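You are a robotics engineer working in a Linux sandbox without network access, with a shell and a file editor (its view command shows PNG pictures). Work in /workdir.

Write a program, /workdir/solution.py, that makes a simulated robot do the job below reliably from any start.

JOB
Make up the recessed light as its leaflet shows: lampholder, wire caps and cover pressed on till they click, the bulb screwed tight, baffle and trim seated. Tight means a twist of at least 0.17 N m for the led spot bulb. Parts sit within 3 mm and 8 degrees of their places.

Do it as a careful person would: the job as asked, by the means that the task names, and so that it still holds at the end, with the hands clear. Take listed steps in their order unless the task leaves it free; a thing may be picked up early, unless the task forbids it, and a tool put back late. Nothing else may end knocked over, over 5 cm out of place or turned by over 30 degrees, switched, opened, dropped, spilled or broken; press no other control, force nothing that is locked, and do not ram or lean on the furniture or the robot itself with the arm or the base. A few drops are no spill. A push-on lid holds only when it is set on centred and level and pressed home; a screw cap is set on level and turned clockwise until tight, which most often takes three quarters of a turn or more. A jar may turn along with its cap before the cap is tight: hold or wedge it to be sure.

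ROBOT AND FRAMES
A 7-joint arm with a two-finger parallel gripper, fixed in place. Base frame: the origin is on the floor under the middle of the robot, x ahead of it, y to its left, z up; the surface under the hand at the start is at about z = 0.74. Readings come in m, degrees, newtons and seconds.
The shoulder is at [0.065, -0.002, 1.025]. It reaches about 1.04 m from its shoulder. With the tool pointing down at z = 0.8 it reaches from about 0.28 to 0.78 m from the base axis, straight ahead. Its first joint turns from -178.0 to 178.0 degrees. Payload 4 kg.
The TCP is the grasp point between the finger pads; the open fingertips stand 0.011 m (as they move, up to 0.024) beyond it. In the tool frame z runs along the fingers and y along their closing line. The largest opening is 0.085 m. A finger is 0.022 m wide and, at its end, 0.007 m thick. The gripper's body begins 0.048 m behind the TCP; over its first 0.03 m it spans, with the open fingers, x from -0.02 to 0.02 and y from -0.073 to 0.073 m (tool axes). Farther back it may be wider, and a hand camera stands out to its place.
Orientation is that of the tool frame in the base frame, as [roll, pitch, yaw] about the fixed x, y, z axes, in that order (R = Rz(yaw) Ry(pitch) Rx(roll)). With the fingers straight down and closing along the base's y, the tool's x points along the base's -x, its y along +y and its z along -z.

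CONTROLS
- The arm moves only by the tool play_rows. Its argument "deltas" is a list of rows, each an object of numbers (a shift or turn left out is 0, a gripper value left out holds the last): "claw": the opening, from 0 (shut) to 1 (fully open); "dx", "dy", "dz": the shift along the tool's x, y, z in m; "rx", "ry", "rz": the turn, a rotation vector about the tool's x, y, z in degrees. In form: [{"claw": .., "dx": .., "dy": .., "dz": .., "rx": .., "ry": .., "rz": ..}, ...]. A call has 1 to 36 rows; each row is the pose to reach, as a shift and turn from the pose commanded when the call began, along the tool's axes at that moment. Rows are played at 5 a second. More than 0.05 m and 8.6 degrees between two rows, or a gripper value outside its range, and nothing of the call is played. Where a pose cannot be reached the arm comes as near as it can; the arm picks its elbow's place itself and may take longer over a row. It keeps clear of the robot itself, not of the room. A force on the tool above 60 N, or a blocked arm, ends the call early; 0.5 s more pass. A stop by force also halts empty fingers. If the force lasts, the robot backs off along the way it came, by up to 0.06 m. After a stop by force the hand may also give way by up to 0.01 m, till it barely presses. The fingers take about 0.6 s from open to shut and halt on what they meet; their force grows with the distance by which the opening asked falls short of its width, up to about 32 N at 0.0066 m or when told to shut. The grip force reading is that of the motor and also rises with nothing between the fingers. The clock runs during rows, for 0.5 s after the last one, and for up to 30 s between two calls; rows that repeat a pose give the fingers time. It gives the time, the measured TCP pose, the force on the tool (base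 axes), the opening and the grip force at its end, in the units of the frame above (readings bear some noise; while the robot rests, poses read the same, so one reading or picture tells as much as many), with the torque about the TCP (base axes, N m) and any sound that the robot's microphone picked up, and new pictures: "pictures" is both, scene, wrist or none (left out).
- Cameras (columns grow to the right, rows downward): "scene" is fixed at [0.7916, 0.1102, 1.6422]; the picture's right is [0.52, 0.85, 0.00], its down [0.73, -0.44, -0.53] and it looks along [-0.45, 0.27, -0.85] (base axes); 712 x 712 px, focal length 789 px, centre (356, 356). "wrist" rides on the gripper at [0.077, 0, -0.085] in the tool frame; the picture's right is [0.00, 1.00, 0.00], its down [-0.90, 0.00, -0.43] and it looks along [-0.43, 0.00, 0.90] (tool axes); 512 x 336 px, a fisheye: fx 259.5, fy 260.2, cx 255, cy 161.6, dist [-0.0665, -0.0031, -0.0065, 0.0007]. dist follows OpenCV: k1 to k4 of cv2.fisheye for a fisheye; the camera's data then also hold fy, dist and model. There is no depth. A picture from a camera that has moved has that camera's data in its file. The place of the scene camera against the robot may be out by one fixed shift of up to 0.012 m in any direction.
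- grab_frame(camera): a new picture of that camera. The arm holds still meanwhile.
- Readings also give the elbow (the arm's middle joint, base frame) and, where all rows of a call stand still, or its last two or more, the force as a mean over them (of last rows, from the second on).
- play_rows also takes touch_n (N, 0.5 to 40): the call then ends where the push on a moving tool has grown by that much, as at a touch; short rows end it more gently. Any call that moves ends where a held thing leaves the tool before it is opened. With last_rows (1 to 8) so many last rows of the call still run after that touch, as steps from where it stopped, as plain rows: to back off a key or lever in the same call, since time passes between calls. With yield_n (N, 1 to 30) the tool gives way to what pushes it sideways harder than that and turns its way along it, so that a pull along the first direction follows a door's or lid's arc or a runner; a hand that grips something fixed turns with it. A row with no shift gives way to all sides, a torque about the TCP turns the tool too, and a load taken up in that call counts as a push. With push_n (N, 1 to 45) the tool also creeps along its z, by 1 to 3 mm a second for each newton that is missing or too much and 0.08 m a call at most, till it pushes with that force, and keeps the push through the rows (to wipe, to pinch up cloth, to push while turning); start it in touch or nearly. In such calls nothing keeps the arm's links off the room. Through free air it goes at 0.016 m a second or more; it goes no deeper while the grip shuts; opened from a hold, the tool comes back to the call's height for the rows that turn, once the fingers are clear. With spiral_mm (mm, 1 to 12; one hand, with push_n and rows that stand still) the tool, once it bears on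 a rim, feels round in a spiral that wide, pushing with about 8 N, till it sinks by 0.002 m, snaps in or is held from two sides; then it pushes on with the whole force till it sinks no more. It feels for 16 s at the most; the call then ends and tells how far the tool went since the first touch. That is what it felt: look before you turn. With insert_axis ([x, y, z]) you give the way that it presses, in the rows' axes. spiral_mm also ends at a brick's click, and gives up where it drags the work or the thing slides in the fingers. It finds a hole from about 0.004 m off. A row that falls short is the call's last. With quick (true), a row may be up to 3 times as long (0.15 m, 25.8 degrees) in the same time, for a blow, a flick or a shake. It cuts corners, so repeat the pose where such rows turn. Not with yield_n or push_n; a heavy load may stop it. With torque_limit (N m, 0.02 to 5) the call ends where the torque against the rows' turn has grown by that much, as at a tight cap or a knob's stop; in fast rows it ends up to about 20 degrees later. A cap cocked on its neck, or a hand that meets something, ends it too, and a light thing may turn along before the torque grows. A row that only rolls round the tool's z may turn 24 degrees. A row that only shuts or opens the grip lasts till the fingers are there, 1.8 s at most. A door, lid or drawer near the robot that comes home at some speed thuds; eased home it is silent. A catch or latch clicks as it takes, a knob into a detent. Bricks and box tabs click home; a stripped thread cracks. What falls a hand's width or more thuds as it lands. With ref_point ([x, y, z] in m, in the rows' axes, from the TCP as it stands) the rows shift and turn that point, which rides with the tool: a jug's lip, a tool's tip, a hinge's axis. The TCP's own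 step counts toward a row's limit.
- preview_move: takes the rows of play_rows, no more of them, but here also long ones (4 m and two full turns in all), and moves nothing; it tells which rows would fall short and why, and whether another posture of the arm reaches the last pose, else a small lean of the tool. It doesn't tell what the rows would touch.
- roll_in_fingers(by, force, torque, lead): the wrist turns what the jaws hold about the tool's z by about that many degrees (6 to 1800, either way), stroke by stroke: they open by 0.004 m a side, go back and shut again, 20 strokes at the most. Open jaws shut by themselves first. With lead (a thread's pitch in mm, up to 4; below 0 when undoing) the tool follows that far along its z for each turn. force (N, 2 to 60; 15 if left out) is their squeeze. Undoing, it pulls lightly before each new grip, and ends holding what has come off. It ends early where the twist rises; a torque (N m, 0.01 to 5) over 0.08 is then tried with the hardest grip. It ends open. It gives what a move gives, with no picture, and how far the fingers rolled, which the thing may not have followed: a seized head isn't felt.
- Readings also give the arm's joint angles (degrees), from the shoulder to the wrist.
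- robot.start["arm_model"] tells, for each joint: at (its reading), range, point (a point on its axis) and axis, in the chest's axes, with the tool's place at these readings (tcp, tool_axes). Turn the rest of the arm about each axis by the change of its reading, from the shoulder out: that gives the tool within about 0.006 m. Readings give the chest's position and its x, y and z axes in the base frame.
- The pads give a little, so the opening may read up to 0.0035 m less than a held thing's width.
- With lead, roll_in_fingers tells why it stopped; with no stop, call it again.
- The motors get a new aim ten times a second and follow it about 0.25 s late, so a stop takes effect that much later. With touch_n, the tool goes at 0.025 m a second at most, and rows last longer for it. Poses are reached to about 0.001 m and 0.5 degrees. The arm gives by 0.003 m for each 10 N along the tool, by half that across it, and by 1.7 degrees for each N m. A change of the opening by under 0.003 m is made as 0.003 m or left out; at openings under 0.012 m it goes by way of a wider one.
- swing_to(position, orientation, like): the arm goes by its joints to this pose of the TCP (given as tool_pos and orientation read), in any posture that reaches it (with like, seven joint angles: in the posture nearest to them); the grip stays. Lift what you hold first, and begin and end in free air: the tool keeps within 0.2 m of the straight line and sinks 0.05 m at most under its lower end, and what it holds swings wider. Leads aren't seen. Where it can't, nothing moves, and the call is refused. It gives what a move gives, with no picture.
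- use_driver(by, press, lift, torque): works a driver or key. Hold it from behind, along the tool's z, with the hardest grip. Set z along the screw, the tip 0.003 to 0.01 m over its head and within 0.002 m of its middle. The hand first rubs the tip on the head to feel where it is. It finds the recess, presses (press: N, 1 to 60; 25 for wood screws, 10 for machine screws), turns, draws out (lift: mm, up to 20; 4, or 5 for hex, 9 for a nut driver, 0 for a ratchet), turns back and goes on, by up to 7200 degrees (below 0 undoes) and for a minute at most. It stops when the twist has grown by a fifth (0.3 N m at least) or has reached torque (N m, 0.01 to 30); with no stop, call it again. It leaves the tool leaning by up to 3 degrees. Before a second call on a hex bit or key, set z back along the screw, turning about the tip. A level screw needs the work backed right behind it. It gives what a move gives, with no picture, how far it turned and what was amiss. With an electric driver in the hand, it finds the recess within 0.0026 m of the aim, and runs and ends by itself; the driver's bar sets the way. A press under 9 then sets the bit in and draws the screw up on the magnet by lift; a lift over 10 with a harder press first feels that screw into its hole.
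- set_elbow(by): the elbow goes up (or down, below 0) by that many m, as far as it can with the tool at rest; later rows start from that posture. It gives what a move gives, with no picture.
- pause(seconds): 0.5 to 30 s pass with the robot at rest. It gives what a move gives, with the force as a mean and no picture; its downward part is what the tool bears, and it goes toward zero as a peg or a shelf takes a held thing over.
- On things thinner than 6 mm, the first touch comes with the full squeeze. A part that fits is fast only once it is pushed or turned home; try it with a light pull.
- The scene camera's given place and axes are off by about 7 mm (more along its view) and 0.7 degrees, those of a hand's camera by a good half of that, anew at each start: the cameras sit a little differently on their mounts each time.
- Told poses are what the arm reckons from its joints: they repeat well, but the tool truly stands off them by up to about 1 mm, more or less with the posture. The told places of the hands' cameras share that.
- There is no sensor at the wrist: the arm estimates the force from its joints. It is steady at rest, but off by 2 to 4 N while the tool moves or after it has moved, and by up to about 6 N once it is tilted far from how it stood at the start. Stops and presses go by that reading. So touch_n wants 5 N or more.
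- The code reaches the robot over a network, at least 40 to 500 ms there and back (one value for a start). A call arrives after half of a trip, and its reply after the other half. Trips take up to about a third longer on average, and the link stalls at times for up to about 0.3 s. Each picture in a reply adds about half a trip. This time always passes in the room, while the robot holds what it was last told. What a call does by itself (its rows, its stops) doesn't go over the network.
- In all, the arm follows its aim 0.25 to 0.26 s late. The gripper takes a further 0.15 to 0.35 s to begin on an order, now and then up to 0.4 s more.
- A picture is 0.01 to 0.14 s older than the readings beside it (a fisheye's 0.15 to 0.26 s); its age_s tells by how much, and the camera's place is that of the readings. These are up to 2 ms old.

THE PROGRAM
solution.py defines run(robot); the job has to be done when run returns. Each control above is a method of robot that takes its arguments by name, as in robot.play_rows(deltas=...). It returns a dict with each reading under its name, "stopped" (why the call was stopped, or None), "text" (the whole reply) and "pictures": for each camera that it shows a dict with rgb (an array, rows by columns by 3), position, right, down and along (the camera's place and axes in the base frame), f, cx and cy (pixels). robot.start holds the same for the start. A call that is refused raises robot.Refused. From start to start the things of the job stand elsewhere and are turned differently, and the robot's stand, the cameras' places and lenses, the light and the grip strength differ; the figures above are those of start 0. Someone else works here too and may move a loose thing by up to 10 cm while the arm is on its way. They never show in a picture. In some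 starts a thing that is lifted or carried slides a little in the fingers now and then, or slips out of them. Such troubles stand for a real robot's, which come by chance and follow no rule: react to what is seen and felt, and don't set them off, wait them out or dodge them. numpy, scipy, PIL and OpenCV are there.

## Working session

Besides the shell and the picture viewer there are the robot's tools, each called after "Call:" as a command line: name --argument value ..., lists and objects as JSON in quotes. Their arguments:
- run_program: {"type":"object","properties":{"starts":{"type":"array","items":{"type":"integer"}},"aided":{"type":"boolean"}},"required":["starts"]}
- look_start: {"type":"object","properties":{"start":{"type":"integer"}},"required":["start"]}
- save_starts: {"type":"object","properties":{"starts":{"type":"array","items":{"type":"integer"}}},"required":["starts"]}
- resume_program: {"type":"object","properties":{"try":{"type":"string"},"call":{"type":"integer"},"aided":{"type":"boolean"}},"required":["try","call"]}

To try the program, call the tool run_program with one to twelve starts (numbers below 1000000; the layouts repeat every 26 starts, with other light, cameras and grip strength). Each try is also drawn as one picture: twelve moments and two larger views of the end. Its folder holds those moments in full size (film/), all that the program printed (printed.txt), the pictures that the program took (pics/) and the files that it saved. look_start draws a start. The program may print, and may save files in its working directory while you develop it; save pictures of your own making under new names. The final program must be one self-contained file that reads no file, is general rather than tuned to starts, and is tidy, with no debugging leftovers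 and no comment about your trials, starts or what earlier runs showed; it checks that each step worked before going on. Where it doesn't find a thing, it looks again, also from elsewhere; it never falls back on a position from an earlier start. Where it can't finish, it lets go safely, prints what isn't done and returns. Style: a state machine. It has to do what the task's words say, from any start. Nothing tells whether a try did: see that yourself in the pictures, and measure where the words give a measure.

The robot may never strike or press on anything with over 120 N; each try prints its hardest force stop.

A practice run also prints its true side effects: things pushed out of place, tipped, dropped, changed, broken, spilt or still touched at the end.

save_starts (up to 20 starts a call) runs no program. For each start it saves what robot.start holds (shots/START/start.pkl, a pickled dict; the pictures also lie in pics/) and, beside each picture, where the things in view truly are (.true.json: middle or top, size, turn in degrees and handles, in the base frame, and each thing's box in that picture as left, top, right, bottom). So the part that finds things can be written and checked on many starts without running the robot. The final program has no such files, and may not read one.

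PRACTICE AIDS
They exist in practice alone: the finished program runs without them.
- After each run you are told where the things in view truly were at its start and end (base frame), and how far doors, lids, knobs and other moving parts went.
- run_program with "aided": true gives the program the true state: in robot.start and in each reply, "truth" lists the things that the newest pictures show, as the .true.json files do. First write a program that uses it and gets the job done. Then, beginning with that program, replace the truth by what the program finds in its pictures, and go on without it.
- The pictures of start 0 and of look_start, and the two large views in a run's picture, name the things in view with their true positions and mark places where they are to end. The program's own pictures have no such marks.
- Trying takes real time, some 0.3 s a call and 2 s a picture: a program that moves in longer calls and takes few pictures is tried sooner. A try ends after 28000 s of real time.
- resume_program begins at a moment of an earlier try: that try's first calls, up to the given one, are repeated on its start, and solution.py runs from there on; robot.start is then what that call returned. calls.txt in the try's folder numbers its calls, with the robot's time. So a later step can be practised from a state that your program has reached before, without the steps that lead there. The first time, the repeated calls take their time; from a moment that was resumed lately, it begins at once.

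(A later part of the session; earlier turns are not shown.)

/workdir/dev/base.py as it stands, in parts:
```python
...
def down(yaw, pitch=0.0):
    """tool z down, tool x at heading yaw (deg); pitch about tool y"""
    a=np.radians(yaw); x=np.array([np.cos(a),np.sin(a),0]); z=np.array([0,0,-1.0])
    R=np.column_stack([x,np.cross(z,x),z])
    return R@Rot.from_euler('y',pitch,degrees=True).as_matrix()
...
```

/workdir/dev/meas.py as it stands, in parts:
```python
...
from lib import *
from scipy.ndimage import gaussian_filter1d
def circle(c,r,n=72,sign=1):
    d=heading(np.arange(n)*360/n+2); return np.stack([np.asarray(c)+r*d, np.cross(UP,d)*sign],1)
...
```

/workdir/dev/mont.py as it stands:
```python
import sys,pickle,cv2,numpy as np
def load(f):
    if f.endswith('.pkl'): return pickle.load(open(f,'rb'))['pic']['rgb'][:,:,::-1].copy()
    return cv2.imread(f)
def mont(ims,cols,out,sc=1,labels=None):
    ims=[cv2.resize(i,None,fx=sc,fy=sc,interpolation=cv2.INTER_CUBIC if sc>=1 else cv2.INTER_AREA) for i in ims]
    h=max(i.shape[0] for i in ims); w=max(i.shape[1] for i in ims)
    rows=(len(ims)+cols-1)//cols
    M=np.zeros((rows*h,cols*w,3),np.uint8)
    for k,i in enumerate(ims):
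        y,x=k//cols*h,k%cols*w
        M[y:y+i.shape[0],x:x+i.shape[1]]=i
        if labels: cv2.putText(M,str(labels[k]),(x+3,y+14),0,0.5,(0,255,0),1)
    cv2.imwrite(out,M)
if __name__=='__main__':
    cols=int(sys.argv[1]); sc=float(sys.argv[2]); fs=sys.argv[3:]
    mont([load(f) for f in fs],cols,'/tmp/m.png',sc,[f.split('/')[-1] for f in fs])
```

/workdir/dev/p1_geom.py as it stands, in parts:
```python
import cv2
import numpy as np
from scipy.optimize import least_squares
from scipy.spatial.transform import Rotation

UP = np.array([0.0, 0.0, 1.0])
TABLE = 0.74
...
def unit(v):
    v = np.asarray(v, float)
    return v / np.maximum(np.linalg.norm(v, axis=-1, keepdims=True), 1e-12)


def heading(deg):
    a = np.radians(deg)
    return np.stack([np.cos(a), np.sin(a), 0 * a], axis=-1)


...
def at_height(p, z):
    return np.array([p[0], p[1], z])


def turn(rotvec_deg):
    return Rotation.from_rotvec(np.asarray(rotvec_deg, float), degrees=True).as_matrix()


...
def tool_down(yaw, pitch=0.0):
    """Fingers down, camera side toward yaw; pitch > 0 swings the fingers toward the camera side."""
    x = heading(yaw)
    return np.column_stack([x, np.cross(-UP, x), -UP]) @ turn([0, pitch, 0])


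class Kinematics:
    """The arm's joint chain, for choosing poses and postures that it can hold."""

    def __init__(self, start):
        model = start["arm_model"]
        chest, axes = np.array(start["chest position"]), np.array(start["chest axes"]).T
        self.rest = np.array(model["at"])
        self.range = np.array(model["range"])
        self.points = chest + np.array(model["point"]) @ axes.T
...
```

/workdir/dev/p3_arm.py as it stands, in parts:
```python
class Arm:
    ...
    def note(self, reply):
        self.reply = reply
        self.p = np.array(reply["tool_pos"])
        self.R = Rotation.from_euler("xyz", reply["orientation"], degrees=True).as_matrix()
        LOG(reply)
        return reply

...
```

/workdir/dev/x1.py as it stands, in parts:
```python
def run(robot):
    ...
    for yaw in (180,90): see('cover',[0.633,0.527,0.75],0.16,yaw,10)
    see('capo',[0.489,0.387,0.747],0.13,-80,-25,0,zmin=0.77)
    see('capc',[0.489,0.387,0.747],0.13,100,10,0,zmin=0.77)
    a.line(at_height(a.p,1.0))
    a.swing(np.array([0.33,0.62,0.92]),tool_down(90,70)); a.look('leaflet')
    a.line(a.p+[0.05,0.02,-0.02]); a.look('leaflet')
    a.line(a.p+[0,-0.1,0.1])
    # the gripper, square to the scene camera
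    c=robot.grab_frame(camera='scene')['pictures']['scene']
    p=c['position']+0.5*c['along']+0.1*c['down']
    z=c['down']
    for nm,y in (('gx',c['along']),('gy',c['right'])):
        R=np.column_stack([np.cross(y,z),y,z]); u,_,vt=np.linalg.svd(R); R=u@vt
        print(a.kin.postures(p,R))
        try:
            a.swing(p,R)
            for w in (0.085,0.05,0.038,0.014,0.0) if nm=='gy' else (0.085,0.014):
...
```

View /tmp/m.png

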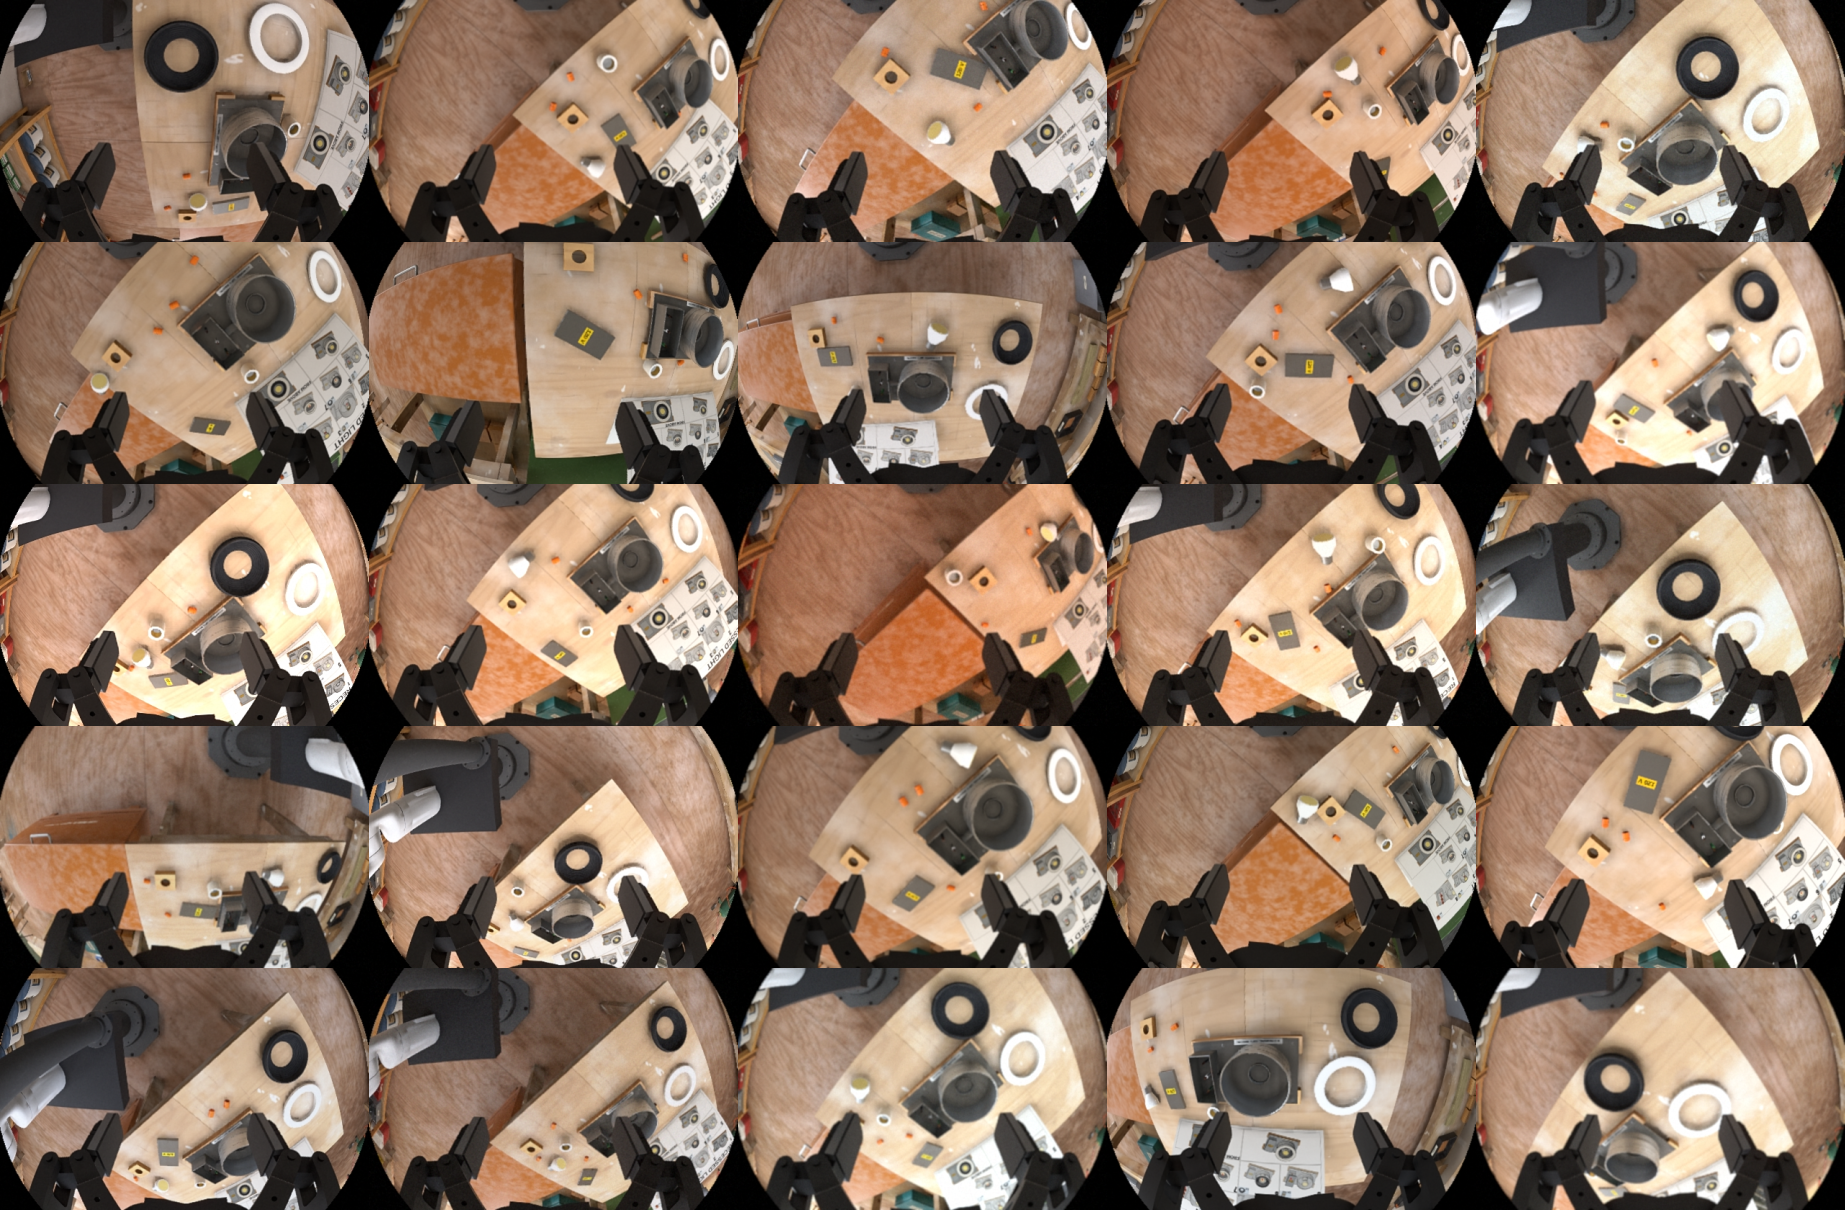

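```bash
cd /workdir; python3 - <<'EOF'
s=open('dev/p1_geom.py').read()
s=s.replace("from scipy.optimize import least_squares\n","from scipy.ndimage import gaussian_filter1d\n")
s=s.replace("import cv2\n","from collections import namedtuple\n\nimport cv2\n",1)
s=s.replace('''class Kinematics:''','''class Pose(namedtuple("Pose", "p R")):
    """A place and a rotation; `a @ b` chains two poses, `a(points)` carries points out of a's frame."""

    def __call__(self, points):
        return self.p + np.asarray(points, float) @ self.R.T

    def __matmul__(self, other):
        return Pose(self(other.p), self.R @ other.R)

    def inverse(self):
        return Pose(-self.p @ self.R, self.R.T)

    def shifted(self, shift):
        return Pose(self.p + shift, self.R)

    def turned(self, R, pivot):
        return Pose(pivot + R @ (self.p - pivot), R @ self.R)

    def apart(self, other):
        """Distance in m and angle in degrees."""
        return np.linalg.norm(self.p - other.p), np.degrees(Rotation.from_matrix(self.R.T @ other.R).magnitude())

    @property
    def axis(self):
        return self.R[:, 2]


def level(p, yaw=0.0):
    return Pose(np.asarray(p, float), turn(UP * yaw))


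class Kinematics:''')
open('dev/p1_geom.py','w').write(s)
EOF
cat > dev/p2_view.py <<'EOF'


# ---------------------------------------------------------------- the hand

CAMERA_AT = np.array([0.077, 0.0, -0.085])
CAMERA_LEAN = 25.5
FULL_OPEN = 0.085


def fingertip(width):
    """How far the fingertips stand beyond the TCP at an opening."""
    return float(np.interp(width, [0.0, 0.02, 0.038, 0.05, 0.06, 0.07, 0.085],
                           [0.024, 0.0245, 0.0238, 0.0225, 0.0205, 0.0175, 0.011]))


def hand_boxes(width):
    """The gripper as boxes in the tool frame: (low corner, high corner) each."""
    half, tip = width / 2, fingertip(width)
    outer = np.interp(width, [0.0, 0.05, 0.085], [0.063, 0.069, 0.075])
    middle = (half + 0.027 + outer) / 2
    finger = [((-0.011, half, tip - 0.038), (0.011, half + 0.007, tip)),
              ((-0.008, half + 0.007, tip - 0.042), (0.008, half + 0.013, tip - 0.007)),
              ((-0.016, half, tip - 0.055), (0.016, half + 0.027, tip - 0.040)),
              ((-0.020, max(half - 0.015, 0), tip - 0.072), (0.020, middle + 0.004, tip - 0.055)),
              ((-0.020, 0.0, -0.098), (0.020, outer, tip - 0.072))]
    mirrored = [((lo[0], -hi[1], lo[2]), (hi[0], -lo[1], hi[2])) for lo, hi in finger]
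    body = [((-0.038, -0.038, -0.27), (0.038, 0.038, -0.103)),
            ((-0.057, -0.018, -0.125), (-0.03, 0.018, -0.083)),
            ((0.064, -0.014, -0.122), (0.099, 0.014, -0.088)),
            ((0.03, -0.047, -0.172), (0.082, 0.047, -0.14))]
    return np.array(finger + mirrored + body)


# ---------------------------------------------------------------- pictures

class View:
    """One picture of the hand camera. `mount` is the turn and shift that corrects its told pose."""

    def __init__(self, picture, tool, width, mount):
        self.rgb = picture["rgb"].astype(np.float32)
        u, _, vt = np.linalg.svd(np.column_stack([picture[k] for k in ("right", "down", "along")]))
        self.told = Pose(np.array(picture["position"]), u @ vt)
        self.focal = np.array([picture["f"], picture["fy"]])
        self.centre = np.array([picture["cx"], picture["cy"]])
        self.dist = np.array(picture["dist"])
        self.tool, self.width = tool, width
        self.remount(mount)
        self.table = self.table_colour()
        red, green, blue = cv2.split(self.rgb / self.table)
        self.channels = {"red": red, "blue": blue, "light": (red + green + blue) / 3, "warm": red - blue,
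                         "orange": red - (green + blue) / 2, "yellow": green - blue}

    def remount(self, mount):
        self.eye = self.told @ Pose(mount[3:], turn(mount[:3]))

    def table_colour(self):
        """The bare wood's colour in this picture, which all colours are compared with."""
        pixels = np.mgrid[4:self.rgb.shape[1]:6, 4:self.rgb.shape[0]:6].reshape(2, -1).T
        colours = self.rgb[pixels[:, 1], pixels[:, 0]] + 1
        red, green, blue = colours.T
        wood = (red > 1.08 * blue) & (red < 2.1 * blue) & (red < 1.45 * green) & (red > 80)
        if wood.sum() < 50:
            return np.array([190, 160, 130], np.float32)
        wood &= green >= np.percentile(green[wood], 40)
        return np.median(colours[wood], axis=0)

    def bend(self, theta):
        return theta * np.polyval([*self.dist[::-1], 1.0], theta ** 2)

    def project(self, points):
        c = (points - self.eye.p) @ self.eye.R
        r = np.maximum(np.hypot(c[..., 0], c[..., 1]), 1e-9)
        theta = np.minimum(np.arctan2(r, c[..., 2]), 1.3)
        return c[..., :2] * (self.bend(theta) / r)[..., None] * self.focal + self.centre

    def sample(self, channel, pixels):
        pixels = pixels.astype(np.float32)
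        flat = pixels.reshape(-1, pixels.shape[-2], 2)
        values = cv2.remap(self.channels[channel], flat, None, cv2.INTER_LINEAR, borderMode=cv2.BORDER_REPLICATE)
        return values.reshape(pixels.shape[:-1])

    def read(self, channel, points):
        return self.sample(channel, self.project(points))

    def shows(self, points, slack=0.003):
        """Which points lie in the picture with no part of the gripper in front of them."""
        pixels = self.project(points)
        height, width = self.rgb.shape[:2]
        seen = ((pixels[..., 1] > 3) & (pixels[..., 1] < height - 12)
                & (np.linalg.norm(pixels - self.centre, axis=-1) < width / 2 - 10))
        into_tool = self.tool.inverse()
        eye = into_tool(self.eye.p).astype(np.float32)
        ray = (into_tool(points[seen]) - eye + 1e-9).astype(np.float32)
        free = np.ones(len(ray), bool)
        for low, high in hand_boxes(self.width)[:10].astype(np.float32):
            a, b = (low - slack - eye) / ray, (high + slack - eye) / ray
            enter, leave = np.minimum(a, b).max(1), np.maximum(a, b).min(1)
            free &= (enter > leave) | (enter > 1)
        seen[seen] = free
        return seen


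def viewpoint(target, distance, yaw, pitch=0.0, aim=12.0):
    """The tool pose that shows a target at a distance, `aim` degrees above the picture's middle."""
    R = tool_down(yaw, pitch)
    a = np.radians(CAMERA_LEAN - aim)
    return Pose(target - R @ (CAMERA_AT + distance * np.array([-np.sin(a), 0, np.cos(a)])), R)


# ---------------------------------------------------------------- shapes and their fit to pictures

def circle(radius, z, n=48):
    return radius * heading(np.arange(n) * 360 / n) + z * UP


def lathe(*profile):
    return np.vstack([circle(radius, z) for radius, z in profile])


def rectangle(hx, hy, z, x=0.0):
    return np.array([[x - hx, -hy, z], [x + hx, -hy, z], [x + hx, hy, z], [x - hx, hy, z]])


def block(hx, hy, height):
    return np.vstack([rectangle(hx, hy, 0), rectangle(hx, hy, height)])


# The outline of the convex hull of `points`. `inside` is +1 where the channel is higher inside it.
# An edge with `facing` is flat and shows from that side of the shape (+1: its top) only.
Edge = namedtuple("Edge", "points channel inside facing samples", defaults=(0, 48))


class Shape:
    """A thing's edges, with the origin in the middle of the end that goes down."""

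    def __init__(self, name, height, edges, hull=None):
        self.name, self.height, self.edges = name, height, edges
        self.hull = edges[0].points if hull is None else hull
        self.middle = UP * height / 2


def outline(edge, eye):
    """Evenly spread points of an edge as seen from the eye, and a step along the edge at each."""
    ray = edge.points - eye
    along = unit(ray.mean(0))
    if edge.facing and along[2] * edge.facing > -0.15:
        return None
    across = unit(np.cross(along, np.eye(3)[np.argmin(np.abs(along))]))
    flat = ray @ np.column_stack([across, np.cross(along, across)]) / np.maximum(ray @ along, 1e-3)[:, None]
    order = cv2.convexHull(flat.astype(np.float32), returnPoints=False)[:, 0]
    order = np.r_[order, order[0]]
    length = np.r_[0, np.cumsum(np.linalg.norm(np.diff(flat[order], axis=0), axis=1))]
    at = (np.arange(edge.samples) + 0.5) / edge.samples * length[-1]
    points, ahead = (np.column_stack([np.interp(s, length, c) for c in edge.points[order].T])
                     for s in (at, at + length[-1] * 1e-3))
    return points, ahead - points


Match = namedtuple("Match", "view points pixels normals found")


def match_edges(shape, pose, view, reach, slack):
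    """For each visible point on the shape's edges, the best picture edge within `reach` pixels."""
    parts = []
    steps = np.arange(-reach - 2, reach + 2.01, 0.5)
    for edge in shape.edges:
        seen = outline(edge, pose.inverse()(view.eye.p))
        if seen is None:
            continue
        points, step = seen
        pixels = view.project(pose(points))
        tangent = unit(view.project(pose(points + step)) - pixels)
        normals = tangent[:, ::-1] * (1, -1)
        normals *= np.sign((normals * (pixels - pixels.mean(0))).sum(1))[:, None]
        grid = pixels[:, None] + steps[:, None] * normals[:, None]
        profile = np.mean([view.sample(edge.channel, grid + k * tangent[:, None]) for k in (-1, 0, 1)], axis=0)
        light = view.sample("light", grid).mean(1, keepdims=True)
        slope = -2 * edge.inside * gaussian_filter1d(profile, 1.4, axis=1, order=1) / (light + 0.15)
        best = 4 + np.argmax((slope * (1 - 0.4 * (steps / reach) ** 2))[:, 4:-4], axis=1)
        rows = np.arange(len(best))
        for _ in range(2):
            best += np.argmax([slope[rows, best + k] for k in (-1, 0, 1)], axis=0) - 1
        before, peak, after = (slope[rows, best + k] for k in (-1, 0, 1))
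        offset = steps[best] + 0.25 * np.clip((before - after) / np.minimum(before - 2 * peak + after, -1e-9), -1, 1)
        found = (peak > 0.025) & (peak >= before) & (peak >= after)
        keep = view.shows(pose(points), slack)
        parts.append([a[keep] for a in (points, pixels + offset[:, None] * normals, normals, found)])
    return Match(view, *(np.concatenate(column) for column in zip(*parts))) if parts else None


def misses(matches, pose):
    """How many pixels each matched picture edge lies off the shape's edge."""
    return np.concatenate([((m.view.project(pose(m.points)) - m.pixels) * m.normals).sum(1) for m in matches])


def solve(residuals, x, weights, scale):
    """A few robust Gauss-Newton steps, with a pull of the unknowns (in units of their spread) to zero."""
    for _ in range(2):
        r = residuals(x)
        J = np.column_stack([(residuals(x + 1e-3 * e) - r) / 1e-3 for e in np.eye(len(x))])
        for _ in range(3):
            w = weights / (1 + (r / scale) ** 2)
            dx = -np.linalg.solve(J.T @ (J * w[:, None]) + np.eye(len(x)), J.T @ (w * r) + x)
            x, r = x + dx, r + J @ dx
    return x


ON_TABLE = (0.05, 0.05, 0, 0, 0, 60)
Fit = namedtuple("Fit", "pose quality")


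def fit(shape, guess, views, spread=ON_TABLE, axes=np.eye(3), reaches=(6, 3, 2), slack=0.003):
    """Moves a shape onto its edges in the views. `spread`: how far it may shift and turn along `axes`.

    The quality is the share of its visible edge that the pictures bear out."""
    spread = np.array(spread, float)
    free = spread > 0
    pivot = guess(shape.middle)

    def moved(x):
        change = np.zeros(6)
        change[free] = x * spread[free]
        return guess.turned(turn(axes @ change[3:]), pivot).shifted(axes @ change[:3])

    x = np.zeros(free.sum())
    for reach in reaches:
        matches = [m for m in (match_edges(shape, moved(x), view, reach, slack) for view in views) if m]
        found = np.concatenate([m.found for m in matches] + [np.zeros(0, bool)])
        if found.sum() < 10:
            return Fit(guess, 0.0)
        x = solve(lambda x: misses(matches, moved(x)), x, found * 1.0, max(0.6, reach / 4))
    borne_out = found & (np.abs(misses(matches, moved(x))) < 1.0)
    return Fit(moved(x), borne_out.sum() / max(len(found), 0.5 * sum(e.samples for e in shape.edges)))


def fit_with_mount(shape, guess, views):
    """Fits a fixed, level shape to several views together with the camera's place on the hand."""
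    spread = np.array([0.6, 0.6, 0.6, 0.005, 0.005, 0.005, 0.05, 0.05, 20])

    def moved(x):
        change = x * spread
        for view in views:
            view.remount(change[:6])
        return guess.turned(turn(UP * change[8]), guess.p).shifted([change[6], change[7], 0])

    x = np.zeros(9)
    for reach in (16, 12, 8, 5, 3, 2, 2):
        matches = [m for m in (match_edges(shape, moved(x), view, reach, 0.003) for view in views) if m]
        found = np.concatenate([m.found for m in matches])
        x = solve(lambda x: misses(matches, moved(x)), x, found * 0.5, max(0.6, reach / 4))
    quality = np.mean(found & (np.abs(misses(matches, moved(x))) < 1.0))
    return Fit(moved(x), quality), (x * spread)[:6]


# ---------------------------------------------------------------- the things of the job (m)

# The housing's frame: on the table under the can's middle, x toward the splice box.
PLATE_TOP, CAN_FLOOR, SEAT_TOP, CAN_TOP, CAN_BORE = 0.019, 0.022, 0.0305, 0.090, 0.063
BOX_AT, BOX_TOP, BOX_HX, BOX_HY = 0.1185, 0.063, 0.025, 0.053
WIRE_PITCH, WIRE_TIP, WIRE_SHOULDER = 0.033, 0.051, 0.040

HOUSING = Shape("housing", 0.0, [Edge(circle(CAN_BORE, CAN_TOP, 120), "light", -1, 1, 96),
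                                 Edge(rectangle(BOX_HX, BOX_HY, BOX_TOP, BOX_AT), "light", -1, 1, 80),
                                 Edge(circle(0.0236, SEAT_TOP), "light", 1, 1, 32)])
STAND = Shape("stand", 0.020, [Edge(block(0.028, 0.028, 0.020), "yellow", 1),
                               Edge(circle(0.0138, 0.020), "red", -1, 1)])
HOLDER = Shape("lampholder", 0.038, [Edge(lathe((0.019, 0), (0.019, 0.038)), "blue", 1),
                                     Edge(circle(0.0134, 0.038), "blue", -1, 1)])
BULB_BODY = lathe((0.013, 0.023), (0.0253, 0.047), (0.0253, 0.064), (0.024, 0.066))
BULB = Shape("bulb", 0.066, [Edge(BULB_BODY, "blue", 1, 0, 64), Edge(circle(0.021, 0.066), "yellow", 1, 1, 32)],
             np.vstack([BULB_BODY, lathe((0.011, 0), (0.013, 0.002))]))
CAP = Shape("wire cap", 0.019, [Edge(lathe((0.0064, 0), (0.007, 0.0008), (0.007, 0.0175), (0.006, 0.019)), "orange", 1)])
COVER = Shape("cover", 0.011, [Edge(block(0.030, 0.058, 0.011), "red", -1, 0, 64),
                               Edge(rectangle(0.0185, 0.0083, 0.011), "yellow", 1, 1, 32)])
BAFFLE = Shape("baffle", 0.037, [Edge(lathe((0.035, 0), (0.067, 0.023), (0.067, 0.025), (0.064, 0.037)), "red", -1, 0, 72),
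                                 Edge(circle(0.0333, 0.001), "red", 1, 1)])
TRIM = Shape("trim", 0.018, [Edge(lathe((0.075, 0.014), (0.075, 0.017)), "blue", 1, 0, 72),
                             Edge(circle(0.0525, 0.018), "blue", -1, 1, 56)],
             lathe((0.058, 0), (0.075, 0.014), (0.075, 0.018)))
EOF
cat > dev/p2b_find.py <<'EOF'


# ---------------------------------------------------------------- finding things in one picture

class Plan:
    """A picture redrawn as seen from straight above, true to scale at one height."""

    STEP = 0.002

    def __init__(self, view, z, half=0.42):
        eye = view.eye.p
        half = min(half, 1.1 * (eye[2] - z))
        span = np.arange(-half, half, self.STEP)
        x, y = np.meshgrid(eye[0] + span, eye[1] + span)
        self.view, self.points = view, np.stack([x, y, 0 * x + z], axis=-1)
        self.pixels = view.project(self.points)
        coarse = view.shows(self.points[::3, ::3]).astype(np.uint8)
        self.seen = cv2.resize(coarse, x.shape, interpolation=cv2.INTER_NEAREST) > 0

    def channel(self, name):
        return self.view.sample(name, self.pixels)

    def offsets(self, radius):
        span = np.arange(-int(radius / self.STEP) - 2, int(radius / self.STEP) + 3) * self.STEP
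        return np.meshgrid(span, span)

    def mean(self, image, inner, outer):
        """The mean of an image over a ring round each point."""
        r = np.hypot(*self.offsets(outer))
        ring = (r >= inner) & (r <= outer)
        return cv2.filter2D((image * self.seen).astype(np.float32), -1, ring / ring.sum())

    def round_edge(self, name, radius, inside):
        """The share of a circle round each point that is an edge, with the channel higher or lower inside."""
        image = cv2.GaussianBlur(np.log(self.channel(name) + 0.1), (0, 0), 0.8)
        gy, gx = np.gradient(image)
        weight = self.seen / (np.hypot(gx, gy) + 0.02)
        dx, dy = self.offsets(radius)
        r = np.maximum(np.hypot(dx, dy), 1e-6)
        ring = np.exp(-0.5 * ((r - radius) / self.STEP) ** 2)
        ring *= -inside / ring.sum() / r
        return sum(cv2.filter2D((g * weight).astype(np.float32), -1, ring * d) for g, d in ((gx, dx), (gy, dy)))

    def peaks(self, score, least, count, apart=0.02):
        score, found = np.where(self.seen, score, 0), []
        while len(found) < count and score.max() > least:
            point = self.points.reshape(-1, 3)[np.argmax(score)]
            found.append(at_height(point, TABLE))
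            score[np.linalg.norm(self.points - point, axis=-1) < apart] = 0
        return found


def best_fit(shape, guesses, view, **options):
    """The best of several guesses: each is tried quickly, the best three fully."""
    if len(guesses) > 3:
        tried = [fit(shape, guess, [view], **{**options, "reaches": (6,)}) for guess in guesses]
        guesses = [f.pose for f in sorted(tried, key=lambda f: -f.quality)[:3]]
    return max((fit(shape, guess, [view], **options) for guess in guesses), key=lambda f: f.quality)


def lying(shape, middle, yaw, rise=0.0):
    """A round part on its side, its top end toward yaw and raised by `rise` degrees."""
    R = turn(UP * yaw) @ turn([0, 90 - rise, 0])
    pose = Pose(middle - R @ shape.middle, R)
    return pose.shifted(UP * (TABLE - pose(shape.hull)[:, 2].min()))


def median_of(view, channel, points):
    seen = view.shows(points, 0.0)
    return float(np.median(view.read(channel, points)[seen])) if seen.any() else np.nan


def find_housing(view):
    plan = Plan(view, TABLE + CAN_TOP)
    dark = plan.channel("red") < 0.62
    score = plan.round_edge("light", CAN_BORE, -1) * plan.mean(dark, 0, 0.055) * plan.mean(dark, 0, 0.02)
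    fits = []
    for centre in plan.peaks(score, 0.15, 2):
        guesses = [level(centre, yaw) for yaw in range(0, 360, 4)]
        box = rectangle(0.8 * BOX_HX, 0.9 * BOX_HY, BOX_TOP, BOX_AT)
        box = np.vstack([box, (box + box.mean(0)) / 2])
        light = [view.read("red", g(box)).mean() + 1 - view.shows(g(box)).mean() for g in guesses]
        fits.append(best_fit(HOUSING, [guesses[k] for k in np.argsort(light)[:8]], view))
    return fits


def find_stand(view):
    plan = Plan(view, TABLE + STAND.height)
    score = plan.round_edge("red", 0.0138, -1) * plan.mean(plan.channel("yellow") > 0.06, 0.016, 0.027)
    fits = [best_fit(STAND, [level(p, yaw) for yaw in range(0, 90, 15)], view) for p in plan.peaks(score, 0.25, 2)]
    return [f for f in fits if median_of(view, "red", f.pose(circle(0.008, STAND.height))) < 0.65]


def find_trim(view):
    plan = Plan(view, TABLE + TRIM.height)
    score = plan.round_edge("blue", 0.075, 1) + plan.round_edge("blue", 0.0525, -1)
    fits = [fit(TRIM, level(p), [view]) for p in plan.peaks(score, 0.5, 2)]
    return [f for f in fits if median_of(view, "blue", f.pose(circle(0.064, TRIM.height))) > 1.05]


def find_baffle(view):
    plan = Plan(view, TABLE + 0.015)
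    light = plan.channel("red")
    score = plan.mean(light < 0.4, 0.04, 0.062) * plan.mean(light > 0.45, 0, 0.022)
    return [fit(BAFFLE, level(p), [view], reaches=(12, 6, 3, 2)) for p in plan.peaks(score, 0.4, 1)]


def white_blobs(view, z, inner, outer):
    plan = Plan(view, z)
    blue = plan.channel("blue")
    white = (blue > 1.12) & (plan.channel("warm") < -0.15)
    return plan.peaks(plan.mean(white, 0, inner) - plan.mean(white, outer, outer + 0.012), 0.35, 3, 0.035)


def find_holder(view):
    plan = Plan(view, TABLE + HOLDER.height)
    score = plan.round_edge("blue", 0.019, 1) + plan.round_edge("blue", 0.0134, -1)
    fits = [fit(HOLDER, level(p), [view]) for p in plan.peaks(score, 0.5, 3)]
    return [f for f in fits if median_of(view, "blue", f.pose(circle(0.0165, HOLDER.height))) > 1.05]


def find_bulb(view):
    fits = []
    for p in white_blobs(view, TABLE + 0.025, 0.02, 0.036):
        guesses = [lying(BULB, p - 0.008 * heading(yaw), yaw, 16) for yaw in range(0, 360, 20)]
        fits.append(best_fit(BULB, guesses, view, reaches=(10, 6, 3, 2)))
    return fits


def find_caps(view):
    plan = Plan(view, TABLE + 0.008)
    red = plan.channel("red")
    orange = (plan.channel("orange") > 0.36 * red) & (plan.channel("yellow") < 0.45 * red) & (red > 0.5)
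    score = plan.mean(orange, 0, 0.007) - 2 * plan.mean(orange, 0.017, 0.026)
    return [best_fit(CAP, [lying(CAP, p, yaw) for yaw in (0, 60, 120)], view, reaches=(4, 2, 2))
            for p in plan.peaks(score, 0.4, 5, 0.014)]


def find_cover(view):
    plan = Plan(view, TABLE + COVER.height)
    yellow = plan.channel("yellow")
    score = plan.mean(yellow > 0.4, 0, 0.016) * plan.mean(plan.channel("warm") < -0.03, 0.021, 0.029)
    return [best_fit(COVER, [level(p, yaw) for yaw in range(0, 180, 12)], view) for p in plan.peaks(score, 0.12, 2)]


FINDERS = {STAND: find_stand, HOLDER: find_holder, BULB: find_bulb, CAP: find_caps,
           COVER: find_cover, BAFFLE: find_baffle, TRIM: find_trim}
EOF
cat > dev/lib.py <<'EOF'
import pickle,glob,sys,os,time
_D=os.path.dirname(os.path.abspath(__file__))
for _f in ('p1_geom.py','p2_view.py','p2b_find.py'): exec(compile(open(f'{_D}/{_f}').read(),f'{_D}/{_f}','exec'))
from mont import mont
np.set_printoptions(precision=4,suppress=True,linewidth=160)
def loadv(f,mount=None):
    d=pickle.load(open(f,'rb')); v=View(d['pic'],Pose(d['p'],d['R']),d.get('width',0.085),d.get('mount',np.zeros(6)) if mount is None else mount); v.d=d; v.name=os.path.basename(f); return v
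def startv(i):
    s=pickle.load(open(f'/workdir/shots/{i}/start.pkl','rb'))
    return View(s['pictures']['wrist'],Pose(np.array(s['tool_pos']),Rotation.from_euler('xyz',s['orientation'],degrees=True).as_matrix()),0.085,np.zeros(6))
def bgr(v,gamma=1): return (255*(np.clip(v.rgb,0,255)/255)**gamma).astype(np.uint8)[:,:,::-1].copy()
def draw(v,items,sc=1,gamma=0.8,crop=None):
    im=cv2.resize(bgr(v,gamma),None,fx=sc,fy=sc,interpolation=cv2.INTER_CUBIC)
    for it in items:
        sh,pose=it[:2]; col=it[3] if len(it)>3 else (0,255,0)
        for e in sh.edges:
            o=outline(e,pose.inverse()(v.eye.p))
            if o is None: continue
            for p,s in zip(v.project(pose(o[0])),v.shows(pose(o[0]),0)):
                q=((p+.5)*sc-.5).round().astype(int); cv2.rectangle(im,tuple(q),tuple(q+(sc>1.5)),col if s else (0,0,255),-1)
        if len(it)>2 and it[2]: cv2.putText(im,it[2],tuple((v.project(pose.p)*sc).astype(int)),0,0.45,(255,0,0),1)
    if crop is not None:
        c=(v.project(crop[0])*sc).astype(int); h=crop[1]
        im=cv2.getRectSubPix(im,(2*h,2*h),(float(c[0]),float(c[1])))
    return im
EOF
cat > /tmp/a.py <<'EOF'
import sys; sys.path.insert(0,'dev')
from lib import *
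V=[loadv(f) for f in sorted(glob.glob('runs/004_start*/v*.pkl'))]+[startv(i) for i in (4,5,8,13,17,23)]
ims=[]
for v in V:
    t=time.time(); items=[(HOUSING,f.pose,'H%.2f'%f.quality) for f in find_housing(v)]
    for sh,fn in FINDERS.items(): items+=[(sh,f.pose,sh.name[:2]+'%.2f'%f.quality) for f in fn(v)]
    print(round(time.time()-t,1),v.table,[i[2] for i in items]); ims.append(draw(v,items,1.2))
mont(ims,3,'/tmp/m.png')
EOF
python3 /tmp/a.py
```

```text
0.9 [189. 156. 129.] ['H0.78', 'H0.29', 'la0.85', 'la0.44', 'bu0.52', 'bu0.46', 'bu0.98', 'wi1.00', 'wi1.00', 'wi0.62', 'co0.94', 'co0.94', 'ba0.64', 'tr0.93']
0.9 [173. 142. 117.] ['H0.66', 'H0.27', 'st0.92', 'la0.72', 'bu0.91', 'bu0.51', 'bu0.25', 'wi1.00', 'wi1.00', 'wi1.00', 'wi0.49', 'wi0.50', 'co0.89', 'co0.89', 'ba0.14', 'tr0.75']
0.9 [139. 115.  97.] ['H0.83', 'H0.22', 'st1.00', 'st0.29', 'la0.60', 'bu0.84', 'bu0.62', 'bu0.58', 'wi1.00', 'wi1.00', 'wi1.00', 'wi0.81', 'wi0.77', 'co0.96', 'co0.96', 'ba0.15']
0.9 [195. 167. 139.] ['H0.68', 'H0.21', 'st0.85', 'st0.31', 'la1.00', 'bu0.98', 'bu0.64', 'bu0.28', 'wi1.00', 'wi0.42', 'wi0.67', 'wi0.75', 'wi0.69', 'co1.00', 'co0.34', 'ba0.25']
1.0 [191. 163. 136.] ['H0.64', 'H0.39', 'st0.92', 'st0.42', 'la0.89', 'bu0.83', 'bu0.40', 'bu0.34', 'wi1.00', 'wi1.00', 'wi0.79', 'wi0.83', 'wi0.56', 'co0.96', 'co0.96', 'ba0.76', 'tr0.73']
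0.8 [175. 150. 124.] ['H0.46', 'H0.34', 'la0.86', 'la0.39', 'bu0.28', 'bu0.41', 'bu0.40', 'wi1.00', 'wi0.88', 'ba0.90', 'tr0.57']
0.7 [229. 203. 170.] ['H0.50', 'H0.31', 'la0.78', 'bu0.65', 'bu0.44', 'bu0.38', 'wi1.00', 'ba0.88', 'tr0.95']
0.8 [186. 160. 132.] ['H0.74', 'H0.24', 'st0.99', 'la0.84', 'la0.35', 'bu0.44', 'bu0.47', 'bu0.44', 'wi0.94', 'wi0.96', 'wi0.98', 'wi0.53', 'wi0.40', 'co0.99', 'ba0.18', 'tr0.84']
0.9 [197. 165. 139.] ['H0.71', 'H0.23', 'st0.90', 'la0.84', 'bu0.89', 'bu0.52', 'bu0.52', 'wi0.96', 'wi0.94', 'wi0.54', 'wi0.96', 'wi0.77', 'co0.97', 'co0.96', 'ba0.22']
0.9 [244. 204. 165.] ['H0.78', 'H0.42', 'st0.99', 'la0.99', 'bu0.28', 'bu0.78', 'bu0.31', 'wi0.88', 'wi0.79', 'wi1.00', 'co0.99', 'co0.99', 'ba0.99', 'tr0.91']
0.8 [204. 173. 142.] ['H0.53', 'H0.37', 'st0.83', 'bu0.75', 'bu0.47', 'bu0.42', 'wi0.94', 'wi0.94', 'wi0.85', 'wi0.31', 'co0.98', 'ba0.02', 'tr0.35']
0.9 [196. 170. 145.] ['H0.87', 'H0.36', 'st0.95', 'st0.28', 'bu0.36', 'bu0.42', 'bu0.52', 'wi1.00', 'wi0.88', 'wi0.79', 'wi0.81', 'wi0.69', 'co1.00', 'co1.00', 'ba0.98', 'tr0.97']
```

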